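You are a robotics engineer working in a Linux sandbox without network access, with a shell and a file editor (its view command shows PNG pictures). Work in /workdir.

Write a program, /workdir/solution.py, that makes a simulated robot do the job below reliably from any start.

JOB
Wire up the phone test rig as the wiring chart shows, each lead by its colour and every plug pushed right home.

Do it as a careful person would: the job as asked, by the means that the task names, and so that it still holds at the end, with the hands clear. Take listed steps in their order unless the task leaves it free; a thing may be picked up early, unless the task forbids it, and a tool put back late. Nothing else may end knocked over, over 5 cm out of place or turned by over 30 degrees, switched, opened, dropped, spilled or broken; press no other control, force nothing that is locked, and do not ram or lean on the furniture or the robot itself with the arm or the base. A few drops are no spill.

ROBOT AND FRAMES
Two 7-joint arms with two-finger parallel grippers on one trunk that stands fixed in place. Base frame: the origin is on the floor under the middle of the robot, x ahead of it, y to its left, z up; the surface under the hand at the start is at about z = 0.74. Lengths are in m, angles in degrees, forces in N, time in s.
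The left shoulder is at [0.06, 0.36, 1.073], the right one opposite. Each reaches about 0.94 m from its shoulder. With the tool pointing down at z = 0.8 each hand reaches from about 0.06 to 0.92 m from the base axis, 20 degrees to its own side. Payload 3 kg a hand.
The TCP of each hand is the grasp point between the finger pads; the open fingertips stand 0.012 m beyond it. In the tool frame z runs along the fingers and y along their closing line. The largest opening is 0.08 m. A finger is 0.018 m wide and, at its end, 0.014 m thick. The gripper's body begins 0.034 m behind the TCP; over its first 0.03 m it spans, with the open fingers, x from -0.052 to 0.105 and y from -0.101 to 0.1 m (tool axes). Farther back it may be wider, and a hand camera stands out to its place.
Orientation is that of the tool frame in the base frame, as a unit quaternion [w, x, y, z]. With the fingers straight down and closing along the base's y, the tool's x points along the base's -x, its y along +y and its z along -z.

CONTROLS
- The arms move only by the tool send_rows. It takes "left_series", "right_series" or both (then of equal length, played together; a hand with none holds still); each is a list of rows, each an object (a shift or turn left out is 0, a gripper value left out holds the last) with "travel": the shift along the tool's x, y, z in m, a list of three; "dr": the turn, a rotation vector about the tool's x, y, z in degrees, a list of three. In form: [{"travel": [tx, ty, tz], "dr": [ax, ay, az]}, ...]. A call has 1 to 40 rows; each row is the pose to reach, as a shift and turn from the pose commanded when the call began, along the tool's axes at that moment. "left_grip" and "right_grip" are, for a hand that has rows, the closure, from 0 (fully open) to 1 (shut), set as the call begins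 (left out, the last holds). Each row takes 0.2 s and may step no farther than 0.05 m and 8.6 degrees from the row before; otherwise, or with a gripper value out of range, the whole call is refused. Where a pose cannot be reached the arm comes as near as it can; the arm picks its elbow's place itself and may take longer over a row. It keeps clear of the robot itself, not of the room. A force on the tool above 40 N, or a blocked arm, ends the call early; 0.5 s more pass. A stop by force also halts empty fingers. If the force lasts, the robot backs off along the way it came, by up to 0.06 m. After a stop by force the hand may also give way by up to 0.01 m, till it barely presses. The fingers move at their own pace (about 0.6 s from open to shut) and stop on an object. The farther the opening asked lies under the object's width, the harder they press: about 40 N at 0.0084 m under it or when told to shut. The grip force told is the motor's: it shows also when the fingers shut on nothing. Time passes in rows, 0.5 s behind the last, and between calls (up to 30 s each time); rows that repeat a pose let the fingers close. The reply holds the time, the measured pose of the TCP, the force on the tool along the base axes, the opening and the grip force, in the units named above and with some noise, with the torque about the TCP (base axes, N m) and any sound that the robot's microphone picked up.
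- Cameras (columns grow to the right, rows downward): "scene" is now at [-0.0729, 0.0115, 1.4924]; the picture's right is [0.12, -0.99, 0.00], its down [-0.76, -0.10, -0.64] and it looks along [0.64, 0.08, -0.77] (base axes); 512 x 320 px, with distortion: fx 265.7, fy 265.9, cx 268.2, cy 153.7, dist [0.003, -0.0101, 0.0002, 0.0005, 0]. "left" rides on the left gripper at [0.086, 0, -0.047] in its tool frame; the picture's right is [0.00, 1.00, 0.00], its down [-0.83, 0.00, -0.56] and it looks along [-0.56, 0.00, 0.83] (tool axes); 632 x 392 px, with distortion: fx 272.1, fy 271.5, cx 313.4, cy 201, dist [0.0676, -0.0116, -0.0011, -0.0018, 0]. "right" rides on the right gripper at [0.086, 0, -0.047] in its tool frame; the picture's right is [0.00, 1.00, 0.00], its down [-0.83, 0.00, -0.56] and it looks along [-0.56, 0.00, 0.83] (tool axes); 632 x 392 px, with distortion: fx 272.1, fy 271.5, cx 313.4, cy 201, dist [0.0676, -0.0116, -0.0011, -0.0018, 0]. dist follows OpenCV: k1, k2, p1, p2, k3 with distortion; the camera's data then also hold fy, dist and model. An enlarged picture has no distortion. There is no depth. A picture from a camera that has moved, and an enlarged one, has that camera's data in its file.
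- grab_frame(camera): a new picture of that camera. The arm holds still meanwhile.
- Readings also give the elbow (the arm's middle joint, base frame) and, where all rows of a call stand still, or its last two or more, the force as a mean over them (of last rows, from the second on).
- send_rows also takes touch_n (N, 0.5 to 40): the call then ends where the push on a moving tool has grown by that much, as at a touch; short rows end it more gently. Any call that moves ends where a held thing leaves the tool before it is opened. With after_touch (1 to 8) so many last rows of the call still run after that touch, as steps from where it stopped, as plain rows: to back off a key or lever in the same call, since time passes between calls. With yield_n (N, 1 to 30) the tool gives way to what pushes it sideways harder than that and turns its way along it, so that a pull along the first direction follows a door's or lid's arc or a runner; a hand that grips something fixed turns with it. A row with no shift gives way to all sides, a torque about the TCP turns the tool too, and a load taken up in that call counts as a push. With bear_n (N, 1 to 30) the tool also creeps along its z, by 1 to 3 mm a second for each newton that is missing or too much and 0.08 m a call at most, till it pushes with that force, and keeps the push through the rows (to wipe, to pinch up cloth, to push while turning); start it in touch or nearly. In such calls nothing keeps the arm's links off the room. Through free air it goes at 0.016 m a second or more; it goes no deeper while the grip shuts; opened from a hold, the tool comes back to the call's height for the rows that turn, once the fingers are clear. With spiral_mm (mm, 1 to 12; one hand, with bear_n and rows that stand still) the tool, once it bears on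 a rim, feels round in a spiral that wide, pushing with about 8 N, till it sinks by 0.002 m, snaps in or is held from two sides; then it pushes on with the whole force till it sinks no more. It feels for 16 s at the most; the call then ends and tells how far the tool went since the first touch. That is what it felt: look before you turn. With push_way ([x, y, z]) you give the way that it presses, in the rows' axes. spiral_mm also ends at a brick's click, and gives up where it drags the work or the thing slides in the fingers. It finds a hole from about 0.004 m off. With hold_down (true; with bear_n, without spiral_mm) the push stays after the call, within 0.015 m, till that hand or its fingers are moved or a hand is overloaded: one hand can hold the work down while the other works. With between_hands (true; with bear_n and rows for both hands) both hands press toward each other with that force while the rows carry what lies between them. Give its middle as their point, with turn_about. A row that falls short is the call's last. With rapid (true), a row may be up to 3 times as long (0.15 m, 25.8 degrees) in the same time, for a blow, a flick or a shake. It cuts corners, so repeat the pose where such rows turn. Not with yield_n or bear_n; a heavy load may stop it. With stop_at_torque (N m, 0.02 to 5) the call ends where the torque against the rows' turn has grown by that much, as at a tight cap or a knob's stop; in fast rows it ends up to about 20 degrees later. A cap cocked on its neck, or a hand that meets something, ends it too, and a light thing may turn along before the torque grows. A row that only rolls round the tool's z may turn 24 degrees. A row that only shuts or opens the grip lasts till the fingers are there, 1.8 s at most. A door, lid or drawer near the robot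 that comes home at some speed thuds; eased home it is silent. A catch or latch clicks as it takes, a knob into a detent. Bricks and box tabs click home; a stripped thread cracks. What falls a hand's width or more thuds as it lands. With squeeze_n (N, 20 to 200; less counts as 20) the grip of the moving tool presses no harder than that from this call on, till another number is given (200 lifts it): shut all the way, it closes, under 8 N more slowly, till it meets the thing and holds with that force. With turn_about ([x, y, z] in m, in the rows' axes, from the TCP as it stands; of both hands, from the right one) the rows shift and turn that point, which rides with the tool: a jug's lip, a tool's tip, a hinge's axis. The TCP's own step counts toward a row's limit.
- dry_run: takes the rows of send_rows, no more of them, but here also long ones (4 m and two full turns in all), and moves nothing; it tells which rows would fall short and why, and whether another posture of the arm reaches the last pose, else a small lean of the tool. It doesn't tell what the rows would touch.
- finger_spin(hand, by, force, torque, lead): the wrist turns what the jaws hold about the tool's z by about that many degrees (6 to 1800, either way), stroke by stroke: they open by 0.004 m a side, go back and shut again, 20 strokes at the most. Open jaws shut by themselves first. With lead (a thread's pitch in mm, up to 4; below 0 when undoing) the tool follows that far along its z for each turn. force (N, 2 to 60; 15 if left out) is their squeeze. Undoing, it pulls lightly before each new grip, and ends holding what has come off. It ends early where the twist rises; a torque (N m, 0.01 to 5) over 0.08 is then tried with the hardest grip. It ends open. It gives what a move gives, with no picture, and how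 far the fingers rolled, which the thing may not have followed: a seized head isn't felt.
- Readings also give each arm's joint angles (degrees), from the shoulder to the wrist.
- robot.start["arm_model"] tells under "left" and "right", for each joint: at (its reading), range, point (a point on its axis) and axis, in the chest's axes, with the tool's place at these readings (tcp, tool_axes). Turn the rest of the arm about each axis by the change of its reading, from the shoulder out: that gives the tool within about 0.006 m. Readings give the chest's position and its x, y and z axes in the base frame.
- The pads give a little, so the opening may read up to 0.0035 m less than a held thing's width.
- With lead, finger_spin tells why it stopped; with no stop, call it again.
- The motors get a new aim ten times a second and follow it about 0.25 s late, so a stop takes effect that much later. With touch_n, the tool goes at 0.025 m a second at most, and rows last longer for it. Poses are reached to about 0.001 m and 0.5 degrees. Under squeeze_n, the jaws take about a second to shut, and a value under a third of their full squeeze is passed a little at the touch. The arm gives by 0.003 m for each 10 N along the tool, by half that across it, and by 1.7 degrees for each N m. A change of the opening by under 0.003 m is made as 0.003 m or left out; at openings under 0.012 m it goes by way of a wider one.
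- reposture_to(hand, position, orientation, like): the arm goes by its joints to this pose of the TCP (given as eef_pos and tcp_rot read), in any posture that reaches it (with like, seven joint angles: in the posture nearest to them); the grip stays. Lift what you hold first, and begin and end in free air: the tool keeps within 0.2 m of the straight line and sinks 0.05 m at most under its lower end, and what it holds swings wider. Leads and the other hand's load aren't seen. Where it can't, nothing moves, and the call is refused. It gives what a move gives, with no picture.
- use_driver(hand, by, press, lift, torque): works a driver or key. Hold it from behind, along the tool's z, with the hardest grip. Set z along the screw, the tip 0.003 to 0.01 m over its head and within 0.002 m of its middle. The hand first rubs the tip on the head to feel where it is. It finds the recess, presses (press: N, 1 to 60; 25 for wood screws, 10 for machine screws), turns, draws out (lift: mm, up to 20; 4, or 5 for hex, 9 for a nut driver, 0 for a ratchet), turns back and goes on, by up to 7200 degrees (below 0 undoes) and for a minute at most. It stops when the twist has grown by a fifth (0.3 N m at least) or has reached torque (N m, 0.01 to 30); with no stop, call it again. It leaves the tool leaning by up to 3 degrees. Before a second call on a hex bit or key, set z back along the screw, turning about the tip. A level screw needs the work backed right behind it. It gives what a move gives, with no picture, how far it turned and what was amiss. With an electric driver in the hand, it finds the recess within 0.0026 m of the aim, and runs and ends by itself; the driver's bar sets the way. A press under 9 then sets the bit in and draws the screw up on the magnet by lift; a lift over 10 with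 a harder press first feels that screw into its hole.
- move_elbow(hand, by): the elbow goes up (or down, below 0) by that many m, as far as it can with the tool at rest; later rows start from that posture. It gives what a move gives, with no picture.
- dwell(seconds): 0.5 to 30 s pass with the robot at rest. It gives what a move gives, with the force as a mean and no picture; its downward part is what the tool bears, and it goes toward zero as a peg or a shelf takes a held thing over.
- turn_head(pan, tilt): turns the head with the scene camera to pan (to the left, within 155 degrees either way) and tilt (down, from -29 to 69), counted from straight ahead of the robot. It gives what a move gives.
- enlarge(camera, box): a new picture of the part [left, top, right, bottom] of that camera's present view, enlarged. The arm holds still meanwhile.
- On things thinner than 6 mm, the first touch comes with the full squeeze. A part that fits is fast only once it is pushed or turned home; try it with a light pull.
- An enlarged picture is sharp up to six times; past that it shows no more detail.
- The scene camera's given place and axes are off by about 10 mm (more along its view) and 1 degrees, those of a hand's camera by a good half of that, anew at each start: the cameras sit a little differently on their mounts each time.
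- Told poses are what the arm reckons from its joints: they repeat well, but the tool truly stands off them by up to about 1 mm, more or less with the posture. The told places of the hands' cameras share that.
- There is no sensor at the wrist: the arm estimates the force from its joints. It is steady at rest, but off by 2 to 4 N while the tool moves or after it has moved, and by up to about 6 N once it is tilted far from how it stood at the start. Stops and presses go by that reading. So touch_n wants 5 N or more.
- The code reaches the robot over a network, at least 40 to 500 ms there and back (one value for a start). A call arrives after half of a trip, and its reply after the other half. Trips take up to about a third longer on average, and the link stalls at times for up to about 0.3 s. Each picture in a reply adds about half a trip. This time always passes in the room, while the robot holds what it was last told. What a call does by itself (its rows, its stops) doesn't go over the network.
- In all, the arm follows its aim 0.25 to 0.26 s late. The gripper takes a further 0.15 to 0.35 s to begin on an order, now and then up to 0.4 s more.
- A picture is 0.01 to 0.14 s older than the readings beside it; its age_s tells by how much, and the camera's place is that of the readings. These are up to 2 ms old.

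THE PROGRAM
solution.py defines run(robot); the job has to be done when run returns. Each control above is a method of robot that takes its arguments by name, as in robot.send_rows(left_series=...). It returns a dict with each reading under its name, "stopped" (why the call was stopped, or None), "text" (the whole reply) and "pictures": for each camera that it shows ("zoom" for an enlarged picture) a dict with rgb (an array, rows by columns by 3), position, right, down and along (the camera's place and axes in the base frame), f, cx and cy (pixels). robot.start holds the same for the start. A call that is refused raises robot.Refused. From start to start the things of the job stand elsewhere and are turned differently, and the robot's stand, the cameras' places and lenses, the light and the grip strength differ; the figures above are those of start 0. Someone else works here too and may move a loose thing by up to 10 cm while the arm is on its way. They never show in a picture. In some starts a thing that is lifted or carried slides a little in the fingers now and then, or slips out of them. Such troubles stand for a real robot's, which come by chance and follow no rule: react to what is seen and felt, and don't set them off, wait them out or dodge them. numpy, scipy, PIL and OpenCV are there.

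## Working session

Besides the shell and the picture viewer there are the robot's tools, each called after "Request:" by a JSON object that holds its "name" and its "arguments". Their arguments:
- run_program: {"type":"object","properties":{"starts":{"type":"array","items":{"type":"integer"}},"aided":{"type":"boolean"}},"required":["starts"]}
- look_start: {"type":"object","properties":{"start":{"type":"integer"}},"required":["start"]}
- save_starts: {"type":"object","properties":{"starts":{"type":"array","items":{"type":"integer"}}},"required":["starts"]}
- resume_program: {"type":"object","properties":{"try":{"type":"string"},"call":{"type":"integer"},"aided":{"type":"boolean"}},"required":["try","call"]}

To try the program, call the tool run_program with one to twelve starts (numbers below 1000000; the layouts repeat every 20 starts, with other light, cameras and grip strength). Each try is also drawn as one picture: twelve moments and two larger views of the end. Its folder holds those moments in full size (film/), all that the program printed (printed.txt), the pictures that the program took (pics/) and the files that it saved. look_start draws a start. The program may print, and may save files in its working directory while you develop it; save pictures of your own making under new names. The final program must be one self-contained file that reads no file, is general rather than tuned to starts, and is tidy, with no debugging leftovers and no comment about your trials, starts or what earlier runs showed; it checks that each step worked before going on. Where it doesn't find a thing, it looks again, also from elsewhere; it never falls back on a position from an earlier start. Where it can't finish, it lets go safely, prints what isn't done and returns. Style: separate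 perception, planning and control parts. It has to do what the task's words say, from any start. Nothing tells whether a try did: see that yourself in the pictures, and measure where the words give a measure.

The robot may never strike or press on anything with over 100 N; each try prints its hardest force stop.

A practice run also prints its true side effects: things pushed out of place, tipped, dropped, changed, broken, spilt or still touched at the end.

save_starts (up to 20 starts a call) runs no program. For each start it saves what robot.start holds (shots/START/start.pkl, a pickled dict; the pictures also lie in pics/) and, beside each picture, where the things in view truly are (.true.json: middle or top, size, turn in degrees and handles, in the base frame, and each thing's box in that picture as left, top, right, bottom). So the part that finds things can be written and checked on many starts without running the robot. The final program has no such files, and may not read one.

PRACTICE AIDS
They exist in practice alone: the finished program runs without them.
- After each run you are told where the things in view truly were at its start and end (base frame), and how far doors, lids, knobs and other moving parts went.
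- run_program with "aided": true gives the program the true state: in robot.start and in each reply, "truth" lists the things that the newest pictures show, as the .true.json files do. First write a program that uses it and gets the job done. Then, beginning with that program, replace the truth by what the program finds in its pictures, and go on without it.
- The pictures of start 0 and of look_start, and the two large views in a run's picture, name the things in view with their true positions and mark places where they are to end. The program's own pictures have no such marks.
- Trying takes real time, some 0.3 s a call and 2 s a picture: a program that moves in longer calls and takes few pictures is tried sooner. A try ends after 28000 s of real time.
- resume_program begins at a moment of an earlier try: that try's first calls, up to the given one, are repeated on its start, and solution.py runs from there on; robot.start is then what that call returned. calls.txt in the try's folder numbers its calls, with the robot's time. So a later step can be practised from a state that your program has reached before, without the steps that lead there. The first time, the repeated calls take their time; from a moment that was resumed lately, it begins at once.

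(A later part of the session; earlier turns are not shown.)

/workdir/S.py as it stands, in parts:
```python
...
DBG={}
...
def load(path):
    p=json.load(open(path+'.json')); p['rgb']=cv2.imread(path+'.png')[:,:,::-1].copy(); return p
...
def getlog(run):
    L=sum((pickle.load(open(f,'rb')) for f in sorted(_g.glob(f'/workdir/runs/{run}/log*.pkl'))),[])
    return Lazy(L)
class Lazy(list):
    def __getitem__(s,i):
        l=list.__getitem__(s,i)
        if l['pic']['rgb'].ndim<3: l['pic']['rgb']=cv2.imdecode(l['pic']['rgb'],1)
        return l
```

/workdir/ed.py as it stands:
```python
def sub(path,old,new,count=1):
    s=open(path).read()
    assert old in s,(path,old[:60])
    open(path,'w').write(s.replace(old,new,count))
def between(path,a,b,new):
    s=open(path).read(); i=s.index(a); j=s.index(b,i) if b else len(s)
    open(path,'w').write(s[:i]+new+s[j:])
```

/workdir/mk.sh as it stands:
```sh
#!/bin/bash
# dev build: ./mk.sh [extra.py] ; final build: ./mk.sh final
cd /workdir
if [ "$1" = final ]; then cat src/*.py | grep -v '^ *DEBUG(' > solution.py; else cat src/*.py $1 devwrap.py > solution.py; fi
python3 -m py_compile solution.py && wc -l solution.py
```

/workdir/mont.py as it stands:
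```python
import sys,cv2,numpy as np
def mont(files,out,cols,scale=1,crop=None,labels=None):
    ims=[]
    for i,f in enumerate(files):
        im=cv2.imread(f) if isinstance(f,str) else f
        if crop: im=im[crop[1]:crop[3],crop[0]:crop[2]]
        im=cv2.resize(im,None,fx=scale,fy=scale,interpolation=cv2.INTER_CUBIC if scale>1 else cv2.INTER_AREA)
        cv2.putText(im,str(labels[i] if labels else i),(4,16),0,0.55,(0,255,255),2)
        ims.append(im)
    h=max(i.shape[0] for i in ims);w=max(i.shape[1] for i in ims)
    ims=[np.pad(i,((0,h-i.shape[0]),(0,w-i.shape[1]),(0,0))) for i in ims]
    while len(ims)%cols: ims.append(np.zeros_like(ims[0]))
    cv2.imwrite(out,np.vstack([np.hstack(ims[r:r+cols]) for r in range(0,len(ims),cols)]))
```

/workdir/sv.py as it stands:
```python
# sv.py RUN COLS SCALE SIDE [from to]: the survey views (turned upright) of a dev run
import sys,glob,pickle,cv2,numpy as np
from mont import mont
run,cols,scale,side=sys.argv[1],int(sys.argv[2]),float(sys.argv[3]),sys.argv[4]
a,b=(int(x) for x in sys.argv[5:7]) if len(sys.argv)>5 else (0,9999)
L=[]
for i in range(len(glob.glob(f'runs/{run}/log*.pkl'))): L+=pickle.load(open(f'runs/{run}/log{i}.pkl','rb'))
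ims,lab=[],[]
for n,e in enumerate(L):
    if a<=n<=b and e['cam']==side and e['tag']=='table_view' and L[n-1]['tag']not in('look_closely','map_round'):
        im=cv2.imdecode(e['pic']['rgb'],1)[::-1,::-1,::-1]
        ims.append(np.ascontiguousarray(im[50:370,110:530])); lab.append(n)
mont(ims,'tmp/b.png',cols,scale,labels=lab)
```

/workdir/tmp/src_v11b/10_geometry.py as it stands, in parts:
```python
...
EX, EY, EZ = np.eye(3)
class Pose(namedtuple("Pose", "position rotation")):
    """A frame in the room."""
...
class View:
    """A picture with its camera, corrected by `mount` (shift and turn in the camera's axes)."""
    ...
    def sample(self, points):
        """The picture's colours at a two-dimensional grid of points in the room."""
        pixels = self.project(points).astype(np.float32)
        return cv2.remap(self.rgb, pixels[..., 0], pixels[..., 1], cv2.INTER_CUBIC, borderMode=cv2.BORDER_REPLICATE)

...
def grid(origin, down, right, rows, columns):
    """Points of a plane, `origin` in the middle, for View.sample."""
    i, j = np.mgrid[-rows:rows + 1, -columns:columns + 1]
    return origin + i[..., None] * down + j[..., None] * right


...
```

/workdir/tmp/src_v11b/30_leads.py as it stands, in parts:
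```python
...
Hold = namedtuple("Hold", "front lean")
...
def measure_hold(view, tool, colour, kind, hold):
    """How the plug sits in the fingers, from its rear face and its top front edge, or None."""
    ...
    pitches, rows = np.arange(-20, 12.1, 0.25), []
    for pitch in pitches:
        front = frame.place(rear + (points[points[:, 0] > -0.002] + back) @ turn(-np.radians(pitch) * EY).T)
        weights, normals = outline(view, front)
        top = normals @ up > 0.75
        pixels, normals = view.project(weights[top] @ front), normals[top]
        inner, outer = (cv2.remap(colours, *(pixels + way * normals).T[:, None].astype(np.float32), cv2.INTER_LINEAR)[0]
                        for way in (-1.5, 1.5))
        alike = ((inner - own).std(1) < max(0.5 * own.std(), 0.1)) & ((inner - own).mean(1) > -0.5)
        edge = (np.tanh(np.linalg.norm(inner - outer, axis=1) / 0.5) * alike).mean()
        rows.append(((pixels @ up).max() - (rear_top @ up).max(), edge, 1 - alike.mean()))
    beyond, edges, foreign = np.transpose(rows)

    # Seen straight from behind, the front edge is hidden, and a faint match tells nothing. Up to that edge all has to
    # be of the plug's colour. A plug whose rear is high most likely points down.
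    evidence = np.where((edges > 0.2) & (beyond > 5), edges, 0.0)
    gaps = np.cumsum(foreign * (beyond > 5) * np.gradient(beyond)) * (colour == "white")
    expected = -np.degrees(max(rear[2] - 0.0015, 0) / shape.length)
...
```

View /workdir/tmp/a.png

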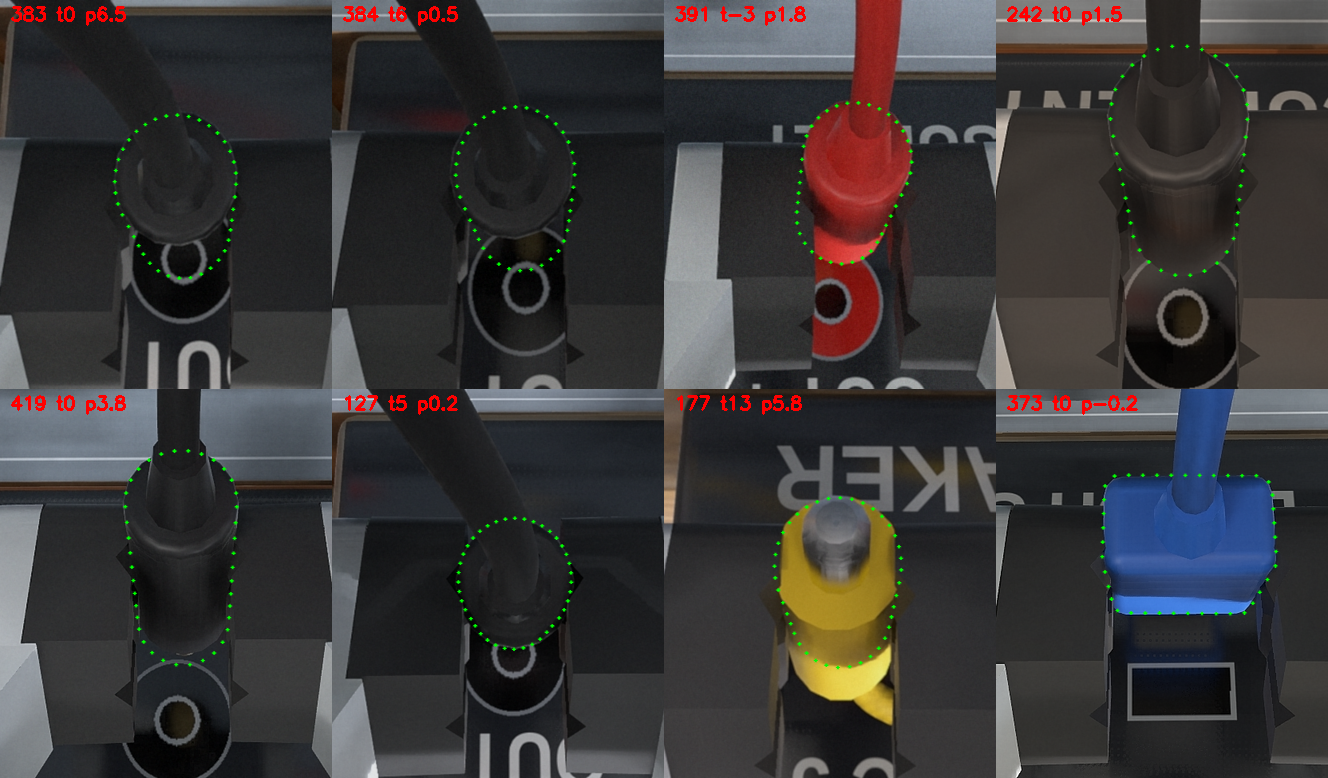

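```bash
cd /workdir && python3 - <<'E'
from ed import *
f='src/30_leads.py'
sub(f,"""        alike = ((inner - own).std(1) < max(0.5 * own.std(), 0.1)) & ((inner - own).mean(1) > -0.5)
""","""        lighter, tinted = (inner - own).mean(1), (inner - own).std(1)
        alike = (tinted < max(0.5 * own.std(), 0.1)) & (lighter > -0.5) & (colour != "black" or lighter < LIM)
""")
E
cat > t50.py <<'E'
from S import *
import S as M
D=Lazy(pickle.load(open('tmp/sights.pkl','rb')))
I=[i for i in range(len(D)) if list.__getitem__(D,i)['truth']['name'].startswith('black')]
for lim in (9,0.5,0.35,0.2):
    M.LIM=lim; R=[]
    for i in I:
        l=D[i]; t=l['truth']; measure_hold(View(l['pic'],l['mount']),Pose(*l['pose']),'black','banana',Hold(*l['hold'])); R.append(DBG['hold']['pitch']+90-t['tilt'])
    R=np.array(R); print(lim,len(R),R.mean().round(2),abs(R).mean().round(2),[(i,float(r)) for i,r in zip(I,R) if abs(r)>2])
E
python3 t50.py
```

```text
9 78 0.85 1.07 [(127, 5.25), (327, 2.25), (383, 6.5), (384, 6.5), (419, 3.75)]
0.5 78 0.73 0.95 [(127, 5.25), (384, 6.5)]
0.35 78 0.72 0.98 [(127, 5.0), (384, 6.5), (419, 2.75)]
0.2 78 0.26 1.05 [(17, -3.5), (27, -2.25), (127, 4.5), (264, -2.25), (375, -2.75)]
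```

```bash
cd /workdir && sed -i 's/lighter < LIM/lighter < 0.5/' src/30_leads.py && rm -rf tmp/src_v12 && cp -r src tmp/src_v12 && ./mk.sh
```

```text
1955 solution.py
```

Request:
{"name": "run_program", "arguments": {"starts": [150,50,30,84,96,98,82,92,75,67], "aided": true}}

```text
start 150: the program ran to its end; ended at 952 s after 549 calls; force stops 0; side effects: none; picture: runs/038_start150/film.png
truly, at the start (base frame, m): blue lead middle [0.376, 0.188, 0.742]; blue phone plug middle [0.486, 0.204, 0.744], turned -96.0 degrees; blue usb plug middle [0.48, 0.149, 0.744], turned -96.0 degrees; red lead middle [0.415, -0.139, 0.743]; red banana plug middle [0.498, -0.061, 0.745], turned -66.0 degrees; red banana plug middle [0.526, -0.11, 0.745], turned -61.0 degrees; black lead middle [0.411, 0.079, 0.742]; black banana plug middle [0.525, 0.091, 0.745], turned -98.0 degrees; black banana plug middle [0.517, 0.036, 0.745], turned -98.0 degrees; white lead middle [0.334, -0.164, 0.743]; white usb plug middle [0.439, -0.129, 0.745], turned -86.0 degrees; white phone plug middle [0.442, -0.175, 0.745], turned -82.0 degrees; yellow lead middle [0.438, -0.399, 0.743]; yellow usb plug middle [0.545, -0.402, 0.744], turned -105.0 degrees; yellow power plug middle [0.54, -0.458, 0.745], turned -108.0 degrees; green lead middle [0.398, -0.334, 0.743]
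truly, at the end (base frame, m): blue lead middle [0.485, 0.122, 0.76]; blue phone plug middle [0.591, 0.161, 0.776], turned -90.0 degrees; blue usb plug middle [0.591, 0.08, 0.777], turned -90.0 degrees; red lead middle [0.513, -0.077, 0.759]; red banana plug middle [0.593, 0.028, 0.776], turned -90.0 degrees; red banana plug middle [0.593, -0.078, 0.776], turned -90.0 degrees; black lead middle [0.485, -0.061, 0.758]; black banana plug middle [0.593, -0.014, 0.776], turned -90.0 degrees; black banana plug middle [0.593, -0.116, 0.776], turned -90.0 degrees; white lead middle [0.511, -0.175, 0.763]; white usb plug middle [0.591, -0.158, 0.776], turned -90.0 degrees; white phone plug middle [0.591, -0.287, 0.776], turned -91.0 degrees; yellow lead middle [0.506, -0.318, 0.765]; yellow usb plug middle [0.591, -0.198, 0.776], turned -90.0 degrees; yellow power plug middle [0.592, -0.421, 0.776], turned -90.0 degrees; green lead middle [0.523, -0.296, 0.765]
Going on from a new look: the fingers didn't close on the white lead alone.
Going on from a new look: the blue plug sits badly in the fingers.
All twelve plugs are home.

start 50: the program ran to its end; ended at 795 s after 495 calls; force stops 0; side effects: none; picture: runs/038_start50/film.png
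truly, at the start (base frame, m): blue lead middle [0.376, 0.188, 0.742]; blue phone plug middle [0.486, 0.204, 0.744], turned -96.0 degrees; blue usb plug middle [0.48, 0.149, 0.744], turned -96.0 degrees; red lead middle [0.415, -0.139, 0.743]; red banana plug middle [0.498, -0.061, 0.745], turned -66.0 degrees; red banana plug middle [0.526, -0.11, 0.745], turned -61.0 degrees; black lead middle [0.411, 0.079, 0.742]; black banana plug middle [0.525, 0.091, 0.745], turned -98.0 degrees; black banana plug middle [0.517, 0.036, 0.745], turned -98.0 degrees; white lead middle [0.334, -0.164, 0.743]; white usb plug middle [0.439, -0.129, 0.745], turned -86.0 degrees; white phone plug middle [0.442, -0.175, 0.745], turned -82.0 degrees; yellow lead middle [0.438, -0.399, 0.743]; yellow usb plug middle [0.545, -0.402, 0.744], turned -105.0 degrees; yellow power plug middle [0.54, -0.458, 0.745], turned -108.0 degrees; green lead middle [0.398, -0.334, 0.743]
truly, at the end (base frame, m): blue lead middle [0.485, 0.119, 0.76]; blue phone plug middle [0.591, 0.161, 0.776], turned -90.0 degrees; blue usb plug middle [0.591, 0.08, 0.776], turned -90.0 degrees; red lead middle [0.513, -0.077, 0.759]; red banana plug middle [0.593, 0.028, 0.776], turned -90.0 degrees; red banana plug middle [0.593, -0.078, 0.776], turned -90.0 degrees; black lead middle [0.485, -0.061, 0.758]; black banana plug middle [0.593, -0.014, 0.776], turned -90.0 degrees; black banana plug middle [0.593, -0.116, 0.776], turned -90.0 degrees; white lead middle [0.511, -0.175, 0.763]; white usb plug middle [0.591, -0.158, 0.776], turned -91.0 degrees; white phone plug middle [0.591, -0.287, 0.776], turned -91.0 degrees; yellow lead middle [0.504, -0.309, 0.767]; yellow usb plug middle [0.591, -0.199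, 0.777], turned -88.0 degrees; yellow power plug middle [0.592, -0.421, 0.776], turned -90.0 degrees; green lead middle [0.516, -0.298, 0.765]
All twelve plugs are home.

start 30: the program ran to its end; ended at 1139 s after 769 calls; force stops 0; side effects: none; picture: runs/038_start30/film.png
truly, at the start (base frame, m): blue lead middle [0.376, 0.188, 0.742]; blue phone plug middle [0.486, 0.204, 0.744], turned -96.0 degrees; blue usb plug middle [0.48, 0.149, 0.744], turned -96.0 degrees; red lead middle [0.415, -0.139, 0.743]; red banana plug middle [0.498, -0.061, 0.745], turned -66.0 degrees; red banana plug middle [0.526, -0.11, 0.745], turned -61.0 degrees; black lead middle [0.411, 0.079, 0.742]; black banana plug middle [0.525, 0.091, 0.745], turned -98.0 degrees; black banana plug middle [0.517, 0.036, 0.745], turned -98.0 degrees; white lead middle [0.334, -0.164, 0.743]; white usb plug middle [0.439, -0.129, 0.745], turned -86.0 degrees; white phone plug middle [0.442, -0.175, 0.745], turned -82.0 degrees; yellow lead middle [0.438, -0.399, 0.743]; yellow usb plug middle [0.545, -0.402, 0.744], turned -105.0 degrees; yellow power plug middle [0.54, -0.458, 0.745], turned -108.0 degrees; green lead middle [0.398, -0.334, 0.743]
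truly, at the end (base frame, m): blue lead middle [0.485, 0.119, 0.759]; blue phone plug middle [0.591, 0.161, 0.776], turned -90.0 degrees; blue usb plug middle [0.591, 0.08, 0.776], turned -90.0 degrees; red lead middle [0.503, -0.059, 0.757]; red banana plug middle [0.593, 0.028, 0.776], turned -90.0 degrees; red banana plug middle [0.593, -0.078, 0.776], turned -89.0 degrees; black lead middle [0.484, -0.066, 0.76]; black banana plug middle [0.593, -0.014, 0.776], turned -90.0 degrees; black banana plug middle [0.593, -0.116, 0.776], turned -90.0 degrees; white lead middle [0.505, -0.171, 0.767]; white usb plug middle [0.591, -0.158, 0.776], turned -90.0 degrees; white phone plug middle [0.494, -0.218, 0.767], turned -79.0 degrees; yellow lead middle [0.502, -0.311, 0.767]; yellow usb plug middle [0.591, -0.198, 0.776], turned -91.0 degrees; yellow power plug middle [0.592, -0.421, 0.776], turned -91.0 degrees; green lead middle [0.508, -0.306, 0.765]
Going on from a new look: the left hand was stopped.
Going on from a new look: the plug for the red phone socket wasn't found.
Going on from a new look: the plug for the red phone socket wasn't found.
Going on from a new look: the fingers didn't close on the white lead alone.
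Going on from a new look: the plug for the red phone socket wasn't found.
Going on from a new look: the plug for the red phone socket wasn't found.
Going on from a new look: the plug for the red phone socket wasn't found.
Going on from a new look: the plug for the red phone socket wasn't found.
Going on from a new look: the plug for the red phone socket wasn't found.
Going on from a new look: the plug for the red phone socket wasn't found.
Going on from a new look: the plug for the red phone socket wasn't found.
Going on from a new look: the plug for the red phone socket wasn't found.
Going on from a new look: the plug for the red phone socket wasn't found.
Going on from a new look: the plug for the red phone socket wasn't found.
Going on from a new look: the plug for the red phone socket wasn't found.
Going on from a new look: the plug for the red phone socket wasn't found.
Going on from a new look: the plug for the red phone socket wasn't found.
Going on from a new look: the plug for the red phone socket wasn't found.
Going on from a new look: the plug for the red phone socket wasn't found.
Going on from a new look: the plug for the red phone socket wasn't found.
Going on from a new look: the plug for the red phone socket wasn't found.
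Going on from a new look: the plug for the red phone socket wasn't found.
Going on from a new look: the plug for the red phone socket wasn't found.
Going on from a new look: the plug for the red phone socket wasn't found.
Going on from a new look: the white plug is no longer where it was.
Going on from a new look: the white plug is no longer where it was.
Going on from a new look: the plug for the red phone socket wasn't found.
Going on from a new look: the plug for the red phone socket wasn't found.
Going on from a new look: the plug for the red phone socket wasn't found.
Going on from a new look: the plug for the red phone socket wasn't found.
Going on from a new look: the plug for the red phone socket wasn't found.
Going on from a new look: the plug for the red phone socket wasn't found.
Not plugged in: red phone.

start 84: the program ran to its end; ended at 1094 s after 537 calls; force stops 0; side effects: none; picture: runs/038_start84/film.png
truly, at the start (base frame, m): blue lead middle [0.492, 0.331, 0.742]; blue phone plug middle [0.599, 0.36, 0.744], turned -89.0 degrees; blue usb plug middle [0.6, 0.304, 0.744], turned -89.0 degrees; red lead middle [0.407, 0.077, 0.742]; red banana plug middle [0.519, 0.101, 0.745], turned -92.0 degrees; red banana plug middle [0.517, 0.045, 0.745], turned -92.0 degrees; black lead middle [0.434, 0.232, 0.742]; black banana plug middle [0.549, 0.233, 0.745], turned -104.0 degrees; black banana plug middle [0.536, 0.179, 0.745], turned -104.0 degrees; white lead middle [0.539, 0.036, 0.742]; white usb plug middle [0.614, 0.105, 0.744], turned -119.0 degrees; white phone plug middle [0.587, 0.056, 0.744], turned -119.0 degrees; yellow lead middle [0.389, -0.221, 0.742]; yellow usb plug middle [0.477, -0.153, 0.744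], turned -67.0 degrees; yellow power plug middle [0.5, -0.204, 0.745], turned -67.0 degrees; green lead middle [0.517, -0.226, 0.743]
truly, at the end (base frame, m): blue lead middle [0.535, 0.268, 0.76]; blue phone plug middle [0.641, 0.311, 0.776], turned -90.0 degrees; blue usb plug middle [0.641, 0.23, 0.776], turned -90.0 degrees; red lead middle [0.537, 0.109, 0.759]; red banana plug middle [0.643, 0.178, 0.776], turned -90.0 degrees; red banana plug middle [0.643, 0.072, 0.776], turned -90.0 degrees; black lead middle [0.535, 0.092, 0.759]; black banana plug middle [0.643, 0.136, 0.776], turned -91.0 degrees; black banana plug middle [0.643, 0.034, 0.776], turned -90.0 degrees; white lead middle [0.553, -0.111, 0.762]; white usb plug middle [0.641, -0.008, 0.776], turned -90.0 degrees; white phone plug middle [0.641, -0.137, 0.776], turned -91.0 degrees; yellow lead middle [0.55, -0.157, 0.759]; yellow usb plug middle [0.641, -0.048, 0.776], turned -90.0 degrees; yellow power plug middle [0.642, -0.271, 0.776], turned -90.0 degrees; green lead middle [0.536, -0.199, 0.758]
All twelve plugs are home.

start 96: the program ran to its end; ended at 778 s after 446 calls; force stops 0; side effects: none; picture: runs/038_start96/film.png
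truly, at the start (base frame, m): blue lead middle [0.41, 0.297, 0.742]; blue phone plug middle [0.517, 0.33, 0.744], turned -87.0 degrees; blue usb plug middle [0.519, 0.274, 0.744], turned -87.0 degrees; red lead middle [0.387, 0.068, 0.742]; red banana plug middle [0.499, 0.09, 0.745], turned -94.0 degrees; red banana plug middle [0.496, 0.034, 0.745], turned -94.0 degrees; black lead middle [0.376, 0.143, 0.742]; black banana plug middle [0.483, 0.182, 0.745], turned -84.0 degrees; black banana plug middle [0.489, 0.127, 0.745], turned -84.0 degrees; white lead middle [0.339, -0.082, 0.742]; white usb plug middle [0.441, -0.037, 0.744], turned -81.0 degrees; white phone plug middle [0.449, -0.092, 0.744], turned -81.0 degrees; yellow lead middle [0.412, -0.368, 0.742]; yellow usb plug middle [0.508, -0.311, 0.744], turned -74.0 degrees; yellow power plug middle [0.524, -0.365, 0.745], turned -74.0 degrees; green lead middle [0.438, -0.253, 0.742]
truly, at the end (base frame, m): blue lead middle [0.485, 0.219, 0.76]; blue phone plug middle [0.591, 0.261, 0.776], turned -90.0 degrees; blue usb plug middle [0.591, 0.18, 0.776], turned -90.0 degrees; red lead middle [0.485, 0.079, 0.758]; red banana plug middle [0.593, 0.128, 0.776], turned -90.0 degrees; red banana plug middle [0.593, 0.022, 0.776], turned -90.0 degrees; black lead middle [0.485, 0.03, 0.759]; black banana plug middle [0.593, 0.086, 0.776], turned -90.0 degrees; black banana plug middle [0.593, -0.016, 0.776], turned -90.0 degrees; white lead middle [0.488, -0.119, 0.758]; white usb plug middle [0.591, -0.058, 0.776], turned -89.0 degrees; white phone plug middle [0.591, -0.187, 0.776], turned -91.0 degrees; yellow lead middle [0.499, -0.209, 0.762]; yellow usb plug middle [0.591, -0.098, 0.776],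 turned -90.0 degrees; yellow power plug middle [0.592, -0.321, 0.776], turned -90.0 degrees; green lead middle [0.494, -0.221, 0.763]
All twelve plugs are home.

start 98: the program ran to its end; ended at 765 s after 466 calls; force stops 0; side effects: none; picture: runs/038_start98/film.png
truly, at the start (base frame, m): blue lead middle [0.414, 0.232, 0.742]; blue phone plug middle [0.524, 0.244, 0.744], turned -98.0 degrees; blue usb plug middle [0.517, 0.189, 0.744], turned -98.0 degrees; red lead middle [0.496, 0.037, 0.743]; red banana plug middle [0.606, -0.002, 0.745], turned -120.0 degrees; red banana plug middle [0.571, -0.048, 0.745], turned -123.0 degrees; black lead middle [0.448, 0.086, 0.743]; black banana plug middle [0.559, 0.116, 0.745], turned -88.0 degrees; black banana plug middle [0.56, 0.064, 0.746], turned -89.0 degrees; white lead middle [0.517, -0.187, 0.742]; white usb plug middle [0.628, -0.179, 0.744], turned -100.0 degrees; white phone plug middle [0.618, -0.234, 0.744], turned -100.0 degrees; yellow lead middle [0.448, -0.344, 0.742]; yellow usb plug middle [0.554, -0.308, 0.744], turned -86.0 degrees; yellow power plug middle [0.559, -0.363, 0.745], turned -86.0 degrees; green lead middle [0.385, -0.179, 0.743]
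truly, at the end (base frame, m): blue lead middle [0.535, 0.173, 0.759]; blue phone plug middle [0.641, 0.211, 0.776], turned -90.0 degrees; blue usb plug middle [0.641, 0.13, 0.776], turned -90.0 degrees; red lead middle [0.537, 0.009, 0.759]; red banana plug middle [0.643, 0.078, 0.776], turned -90.0 degrees; red banana plug middle [0.643, -0.028, 0.776], turned -90.0 degrees; black lead middle [0.535, -0.008, 0.76]; black banana plug middle [0.643, 0.036, 0.776], turned -90.0 degrees; black banana plug middle [0.643, -0.066, 0.776], turned -90.0 degrees; white lead middle [0.538, -0.173, 0.758]; white usb plug middle [0.641, -0.108, 0.776], turned -90.0 degrees; white phone plug middle [0.641, -0.237, 0.776], turned -91.0 degrees; yellow lead middle [0.549, -0.259, 0.761]; yellow usb plug middle [0.641, -0.148, 0.776], turned -89.0 degrees; yellow power plug middle [0.642, -0.371, 0.776], turned -91.0 degrees; green lead middle [0.535, -0.301, 0.758]
All twelve plugs are home.

start 82: the program ran to its end; ended at 807 s after 475 calls; force stops 0; side effects: none; picture: runs/038_start82/film.png
truly, at the start (base frame, m): blue lead middle [0.362, 0.335, 0.742]; blue phone plug middle [0.468, 0.371, 0.744], turned -86.0 degrees; blue usb plug middle [0.472, 0.315, 0.744], turned -86.0 degrees; red lead middle [0.377, 0.201, 0.744]; red banana plug middle [0.487, 0.174, 0.745], turned -117.0 degrees; red banana plug middle [0.462, 0.125, 0.745], turned -118.0 degrees; black lead middle [0.463, 0.247, 0.743]; black banana plug middle [0.573, 0.284, 0.745], turned -86.0 degrees; black banana plug middle [0.576, 0.229, 0.745], turned -87.0 degrees; white lead middle [0.429, 0.098, 0.742]; white usb plug middle [0.539, 0.078, 0.744], turned -115.0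 degrees; white phone plug middle [0.514, 0.027, 0.744], turned -115.0 degrees; yellow lead middle [0.461, -0.288, 0.742]; yellow usb plug middle [0.545, -0.214, 0.744], turned -63.0 degrees; yellow power plug middle [0.571, -0.263, 0.745], turned -63.0 degrees; green lead middle [0.414, -0.092, 0.742]
truly, at the end (base frame, m): blue lead middle [0.485, 0.323, 0.759]; blue phone plug middle [0.591, 0.361, 0.776], turned -91.0 degrees; blue usb plug middle [0.591, 0.28, 0.776], turned -90.0 degrees; red lead middle [0.486, 0.163, 0.759]; red banana plug middle [0.593, 0.228, 0.776], turned -90.0 degrees; red banana plug middle [0.593, 0.122, 0.776], turned -90.0 degrees; black lead middle [0.485, 0.147, 0.76]; black banana plug middle [0.593, 0.186, 0.776], turned -90.0 degrees; black banana plug middle [0.593, 0.084, 0.776], turned -90.0 degrees; white lead middle [0.488, -0.023, 0.759]; white usb plug middle [0.591, 0.042, 0.776], turned -90.0 degrees; white phone plug middle [0.591, -0.087, 0.776], turned -90.0 degrees; yellow lead middle [0.499, -0.109, 0.761]; yellow usb plug middle [0.591, 0.002, 0.776], turned -90.0 degrees; yellow power plug middle [0.592, -0.221, 0.776], turned -91.0 degrees; green lead middle [0.485, -0.154, 0.757]
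All twelve plugs are home.

start 92: the program ran to its end; ended at 645 s after 426 calls; force stops 0; side effects: none; picture: runs/038_start92/film.png
truly, at the start (base frame, m): blue lead middle [0.54, 0.23, 0.742]; blue phone plug middle [0.639, 0.282, 0.744], turned -77.0 degrees; blue usb plug middle [0.652, 0.228, 0.744], turned -77.0 degrees; red lead middle [0.547, 0.071, 0.742]; red banana plug middle [0.662, 0.05, 0.745], turned -119.0 degrees; red banana plug middle [0.635, 0.001, 0.745], turned -119.0 degrees; black lead middle [0.491, 0.155, 0.742]; black banana plug middle [0.606, 0.151, 0.745], turned -106.0 degrees; black banana plug middle [0.59, 0.097, 0.745], turned -106.0 degrees; white lead middle [0.517, -0.062, 0.742]; white usb plug middle [0.628, -0.055, 0.744], turned -101.0 degrees; white phone plug middle [0.617, -0.11, 0.744], turned -101.0 degrees; yellow lead middle [0.513, -0.293, 0.742]; yellow usb plug middle [0.625, -0.305, 0.744], turned -110.0 degrees; yellow power plug middle [0.606, -0.357, 0.745], turned -110.0 degrees; green lead middle [0.523, -0.172, 0.742]
truly, at the end (base frame, m): blue lead middle [0.585, 0.223, 0.759]; blue phone plug middle [0.691, 0.261, 0.776], turned -90.0 degrees; blue usb plug middle [0.691, 0.18, 0.776], turned -90.0 degrees; red lead middle [0.585, 0.07, 0.758]; red banana plug middle [0.693, 0.128, 0.776], turned -90.0 degrees; red banana plug middle [0.693, 0.022, 0.776], turned -90.0 degrees; black lead middle [0.584, 0.036, 0.759]; black banana plug middle [0.693, 0.086, 0.776], turned -90.0 degrees; black banana plug middle [0.693, -0.016, 0.776], turned -90.0 degrees; white lead middle [0.588, -0.121, 0.758]; white usb plug middle [0.691, -0.058, 0.776], turned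 -90.0 degrees; white phone plug middle [0.691, -0.187, 0.776], turned -91.0 degrees; yellow lead middle [0.598, -0.209, 0.763]; yellow usb plug middle [0.691, -0.098, 0.776], turned -90.0 degrees; yellow power plug middle [0.692, -0.321, 0.777], turned -90.0 degrees; green lead middle [0.585, -0.244, 0.758]
All twelve plugs are home.

start 75: the program ran to its end; ended at 791 s after 473 calls; force stops 0; side effects: none; picture: runs/038_start75/film.png
truly, at the start (base frame, m): blue lead middle [0.575, 0.213, 0.743]; blue phone plug middle [0.656, 0.29, 0.744], turned -60.0 degrees; blue usb plug middle [0.682, 0.241, 0.744], turned -64.0 degrees; red lead middle [0.541, 0.072, 0.742]; red banana plug middle [0.656, 0.066, 0.745], turned -107.0 degrees; red banana plug middle [0.639, 0.012, 0.745], turned -107.0 degrees; black lead middle [0.536, 0.156, 0.743]; black banana plug middle [0.648, 0.164, 0.746], turned -98.0 degrees; black banana plug middle [0.643, 0.111, 0.745], turned -100.0 degrees; white lead middle [0.494, -0.087, 0.742]; white usb plug middle [0.605, -0.084, 0.744], turned -103.0 degrees; white phone plug middle [0.592, -0.138, 0.744], turned -103.0 degrees; yellow lead middle [0.452, -0.304, 0.742]; yellow usb plug middle [0.553, -0.256, 0.744], turned -79.0 degrees; yellow power plug middle [0.564, -0.311, 0.745], turned -79.0 degrees; green lead middle [0.572, -0.184, 0.742]
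truly, at the end (base frame, m): blue lead middle [0.604, 0.175, 0.765]; blue phone plug middle [0.691, 0.261, 0.776], turned -90.0 degrees; blue usb plug middle [0.691, 0.18, 0.776], turned -90.0 degrees; red lead middle [0.585, 0.073, 0.756]; red banana plug middle [0.693, 0.128, 0.776], turned -90.0 degrees; red banana plug middle [0.693, 0.022, 0.776], turned -90.0 degrees; black lead middle [0.588, 0.057, 0.76]; black banana plug middle [0.693, 0.086, 0.776], turned -90.0 degrees; black banana plug middle [0.693, -0.016, 0.776], turned -90.0 degrees; white lead middle [0.588, -0.123, 0.758]; white usb plug middle [0.691, -0.058, 0.776], turned -90.0 degrees; white phone plug middle [0.691, -0.187, 0.776], turned -91.0 degrees; yellow lead middle [0.598, -0.21, 0.764]; yellow usb plug middle [0.691, -0.098, 0.777], turned -89.0 degrees; yellow power plug middle [0.692, -0.321, 0.776], turned -90.0 degrees; green lead middle [0.585, -0.239, 0.757]
Going on from a new look: the fingers didn't close on the blue lead alone.
All twelve plugs are home.

start 67: the program ran to its end; ended at 766 s after 480 calls; force stops 0; side effects: none; picture: runs/038_start67/film.png
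truly, at the start (base frame, m): blue lead middle [0.569, 0.332, 0.742]; blue phone plug middle [0.68, 0.343, 0.744], turned -99.0 degrees; blue usb plug middle [0.672, 0.288, 0.744], turned -99.0 degrees; red lead middle [0.491, 0.092, 0.742]; red banana plug middle [0.597, 0.137, 0.745], turned -81.0 degrees; red banana plug middle [0.605, 0.081, 0.745], turned -81.0 degrees; black lead middle [0.553, 0.168, 0.742]; black banana plug middle [0.658, 0.207, 0.745], turned -79.0 degrees; black banana plug middle [0.668, 0.152, 0.745], turned -79.0 degrees; white lead middle [0.486, -0.082, 0.742]; white usb plug middle [0.567, -0.006, 0.744], turned -62.0 degrees; white phone plug middle [0.594, -0.055, 0.744], turned -62.0 degrees; yellow lead middle [0.511, -0.29, 0.742]; yellow usb plug middle [0.621, -0.271, 0.744], turned -94.0 degrees; yellow power plug middle [0.617, -0.326, 0.745], turned -94.0 degrees; green lead middle [0.522, -0.158, 0.742]
truly, at the end (base frame, m): blue lead middle [0.585, 0.272, 0.758]; blue phone plug middle [0.691, 0.311, 0.776], turned -90.0 degrees; blue usb plug middle [0.691, 0.23, 0.776], turned -90.0 degrees; red lead middle [0.586, 0.122, 0.755]; red banana plug middle [0.693, 0.178, 0.776], turned -90.0 degrees; red banana plug middle [0.693, 0.072, 0.776], turned -90.0 degrees; black lead middle [0.586, 0.088, 0.76]; black banana plug middle [0.693, 0.136, 0.776], turned -90.0 degrees; black banana plug middle [0.693, 0.034, 0.776], turned -90.0 degrees; white lead middle [0.588, -0.072, 0.758]; white usb plug middle [0.691, -0.008, 0.776], turned -90.0 degrees; white phone plug middle [0.691, -0.137, 0.776], turned -91.0 degrees; yellow lead middle [0.598, -0.16, 0.763]; yellow usb plug middle [0.691, -0.048, 0.776],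 turned -90.0 degrees; yellow power plug middle [0.692, -0.271, 0.776], turned -90.0 degrees; green lead middle [0.585, -0.195, 0.757]
Going on from a new look: the fingers didn't close on the black lead alone.
All twelve plugs are home.
```

```bash
cd /workdir && cp tmp/solution_v10_final.py solution.py; N=$(ls runs | tail -1 | cut -c1-3); python3 p2.py 60 $(ls runs | grep ^$N)
```

```text
start150  10 9 S8(p53,r43,c67) S6(p60,r15,c54)!grip[61] 6(c55,p70) 8 11 7~4 S4(p107,r21,c28) S4(p119,r21,c28) 4 5 2 3 1!bad[167] 0 1 | 952s
start30  6 10 9 8 11 7~4 2 S4~16(p97,r119,c113)!stop[97] S4~4(p107,r89,c96)^ 5 3 1 0 4 6!lost[170]!lost[174] S8~16(p182,r59,c110)!grip[182]!lost[186]!lost[190]!lost[194]!lost[198]!lost[202]!lost[206]!lost[210]!lost[214]!lost[218]!lost[222]!lost[226]!lost[230]!lost[234]!lost[238]!lost[242]!lost[246]!lost[250]!lost[254]!lost[258] S8(p264,r69,c76)POP!lost[273] 8!gone[281] 8!gone[289] S8(p297,r17,c14)!lost[303]!lost[308]!lost[313]!lost[318]!lost[323]!lost[328] | 1139s
start50  10 9 S8(p53,r43,c73) S6(p60,r15,c64) 6 8 7~4 11 S4~0(p106,r21,c33) 4 5 2 3 1 0 | 795s
start67  5 1 2 S3~8(p54,r65,c58)!grip[54] S3~12(p62,r71,c64) 4~4 3~4 S0(p85,r77,c66) 0 6 10 9 8 7 11 | 766s
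start75  4 5 2 3 S1(p61,r26,c84)!grip[62] S1(p69,r26,c44) S1(p77,r26,c32) 6 11 9 8 7 10 1 0 | 791s
start82  7 S11(p44,r26,c32) 10 S11(p64,r17,c51) 11 9 8 6 4 5 3 0 1 2~0 | 807s
start84  S11(p34,r84,c70) S11(p45,r52,c38) S11(p56,r60,c46) 7 11(c60,p77) S10(p86,r135,c124) 10 9 8 6 5 S4(p138,r87,c70) 4 2(c140,p157) 3 1 0 | 1094s
start92  0 4 5(c58,p46) 2 3~0 1 6 10 9 8 7~0 11 | 645s
start96  5 2 S3(p46,r17,c24) 3 1 0 4 6 10 11 9 8 7~0 | 778s
start98  0 4 5 S2(p54,r47,c30) 2 3 1 S10(p87,r15,c62) 6 11 8 7 10 S9(p139,r93,c83) 9 | 765s
```

```bash
cd /workdir && python3 t25.py 038_start30:97,4 038_start30:107,4 038_start150:107,4 2>&1 | cut -c1-200; python3 sv.py 038_start30 4 0.85 left 76 150; grep -E ' (costs|>>|short|hooked|heights) ' runs/038_start30/out.txt | grep -v 'heard=snap' | sed -n 8,20p | sed 's/  */ /g' | cut -c1-220
```

```text
97 4 q0.91 (array([ 28.265,   0.   ,   0.119,   0.004,   0.013, 113.4  ]), array([-0.0113, -0.0113,  0.    ]), set(), array([ 0.4442, -0.0926,  0.7542])) 0.8
107 4 q0.92 (array([16.017, 12.   ,  0.089,  0.004,  0.019, 96.2  ]), array([0.0028, 0.0028, 0.    ]), set(), array([ 0.4605, -0.0494,  0.7558])) 0.9
107 4 q0.91 (array([23.52 , 12.   ,  0.021,  0.011,  0.031, 27.6  ]), None, set(), array([ 0.5391, -0.103 ,  0.7558])) 0.9
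235s c148 p59 costs c=[1.1 1.2 1.2 2.7 0.9 1.3 inf 1.3 0.8 inf inf 0.8]
240s c151 p61 heights z=None
286s c173 p66 costs c=[1.1 1.2 1.2 2.7 0.9 1.3 inf 0.8 inf inf inf 0.8]
290s c176 p68 heights z=None
338s c203 p72 costs c=[0.8 0.9 0.9 2.4 0.6 0.9 inf 0.5 inf inf inf inf]
341s c206 p74 heights z=None
389s c231 p78 costs c=[0.5 0.6 0.6 2.1 0.3 0.6 inf inf inf inf inf inf]
395s c240 p85 costs c=[0.7 0.8 0.5 2.3 0.5 1.2 inf inf inf inf inf inf]
402s c243 p87 heights z=None
455s c277 p95 costs c=[1.1 1.2 inf 3.5 0.9 1.5 inf inf inf inf inf inf]
461s c280 p97 heights z=None
481s c288 p97 >> stopped=stopped in row 8 (left hand): the force on the tool changed by as much as was asked; the commanded pose now lies on the row's line, as far along as the tool got heard=None
481s c288 p97 short at=[ 0.4782 -0.1116 0.7793] goal=[ 0.4442 -0.0926 0.7542] turn=[0.2 0.1 4.4] joints=[ 77.7 45.3 -30.3 105.8 34.7 38.5 45.6] f=[ 1.3 -0.8 -0.7]
```

View /workdir/tmp/a.png

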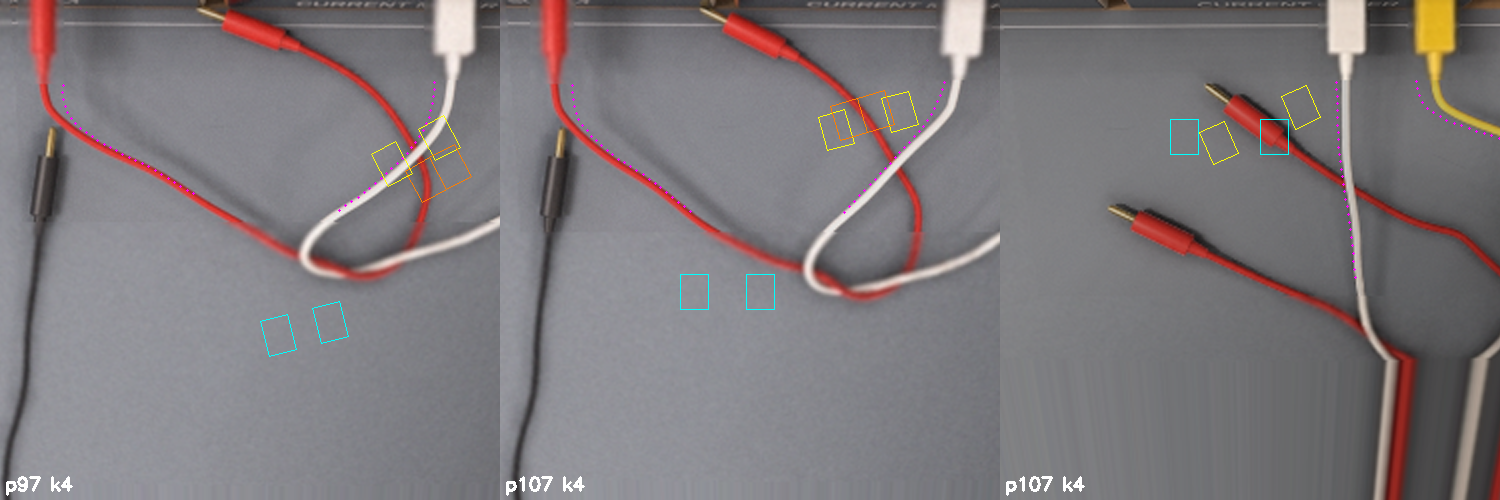

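View /workdir/tmp/b.png

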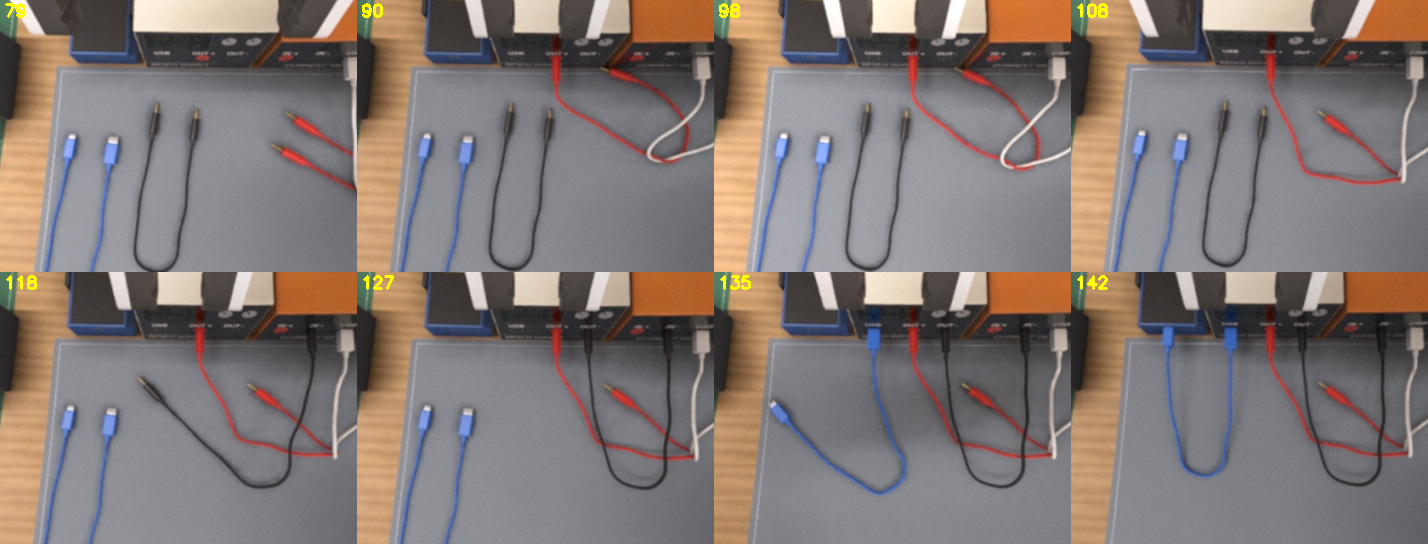

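```bash
cd /workdir && cat > t51.py <<'E'
# survey views near given pictures, with the truth of one plug marked
from S import *
import sys
L=getlog(sys.argv[1]); name=sys.argv[2]; ims=[]; lab=[]
for p in map(int,sys.argv[3:]):
    n=next(i for i in range(p,0,-1) if list.__getitem__(L,i)['tag']=='table_view'); l=L[n]; v=View(l['pic'],l['mount']); S=l['sockets']
    t=[t for t in l['truth'] if t['name']==name]; print(n,[(a['centre'],a['yaw'],a['tilt']) for a in t])
    c=np.array([S[0,0]-0.09,S[6,1]-0.03,0.745]); ims.append(np.ascontiguousarray(v.sample(grid(c,-0.0006*EX,-0.0006*EY,170,230))[:,:,::-1])); lab.append(n)
mont(ims,'tmp/a.png',3,labels=lab)
E
python3 t51.py 038_start30 'white phone plug' 170 174 190 273 303 318; grep -E ' p(16[7-9]|17[0-4]|29[89]|30[0-8]) ' runs/038_start30/out.txt | grep -E 'plug |seat' | cut -c1-150
```

```text
167 [([0.589, -0.284, 0.776], -102.0, 91)]
171 [([0.589, -0.284, 0.776], -102.0, 91)]
187 [([0.589, -0.283, 0.778], -102.0, 85)]
270 [([0.471, -0.213, 0.753], -115.0, 52)]
300 [([0.494, -0.218, 0.767], -79.0, 32)]
315 [([0.494, -0.218, 0.767], -79.0, 32)]
824s c505 p168 plug colour=white q={'phone': 0.5} at=[ 0.6188 -0.285 ] yaw=-11.92 coarse=0.7987
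824s c506 p169 plug colour=white q={'phone': 0.25} at=[ 0.5759 -0.1433] yaw=-30.14 coarse=0.5597
824s c507 p170 plug colour=white q={'phone': 0.34} at=[ 0.5447 -0.136 ] yaw=-43.41 coarse=0.5164
824s c507 p170 MISHAP what=the plug for the red phone socket wasn't found
830s c511 p172 plug colour=white q={'phone': 0.41} at=[ 0.6199 -0.2973] yaw=-12.34 coarse=0.7901
830s c512 p173 plug colour=white q={'phone': 0.34} at=[ 0.574  -0.1519] yaw=-35.32 coarse=0.5511
830s c513 p174 plug colour=white q={'phone': 0.43} at=[ 0.5149 -0.1025] yaw=138.8 coarse=0.5166
830s c513 p174 MISHAP what=the plug for the red phone socket wasn't found
1104s c728 p299 seat colour=white kind=phone shift=[ 0.32   -0.7629] q=0.3156
1104s c730 p301 plug colour=white q={'phone': 0.32} at=[ 0.582  -0.1269] yaw=-14.71 coarse=0.6042
1104s c731 p302 plug colour=white q={'phone': 0.48} at=[ 0.5017 -0.0922] yaw=159.6 coarse=0.5675
1104s c732 p303 plug colour=white q={'phone': 0.41} at=[ 0.5523 -0.1138] yaw=-27.39 coarse=0.5612
1104s c732 p303 MISHAP what=the plug for the red phone socket wasn't found
1110s c735 p304 seat colour=white kind=phone shift=[-3.   0.2] q=0.2745
1110s c737 p306 plug colour=white q={'phone': 0.32} at=[ 0.5846 -0.1394] yaw=-18.94 coarse=0.5803
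1110s c738 p307 plug colour=white q={'phone': 0.55} at=[ 0.4875 -0.114 ] yaw=168.7 coarse=0.5626
1110s c739 p308 plug colour=white q={'phone': 0.42} at=[ 0.5491 -0.1216] yaw=-22.5 coarse=0.5472
1110s c739 p308 MISHAP what=the plug for the red phone socket wasn't found
```

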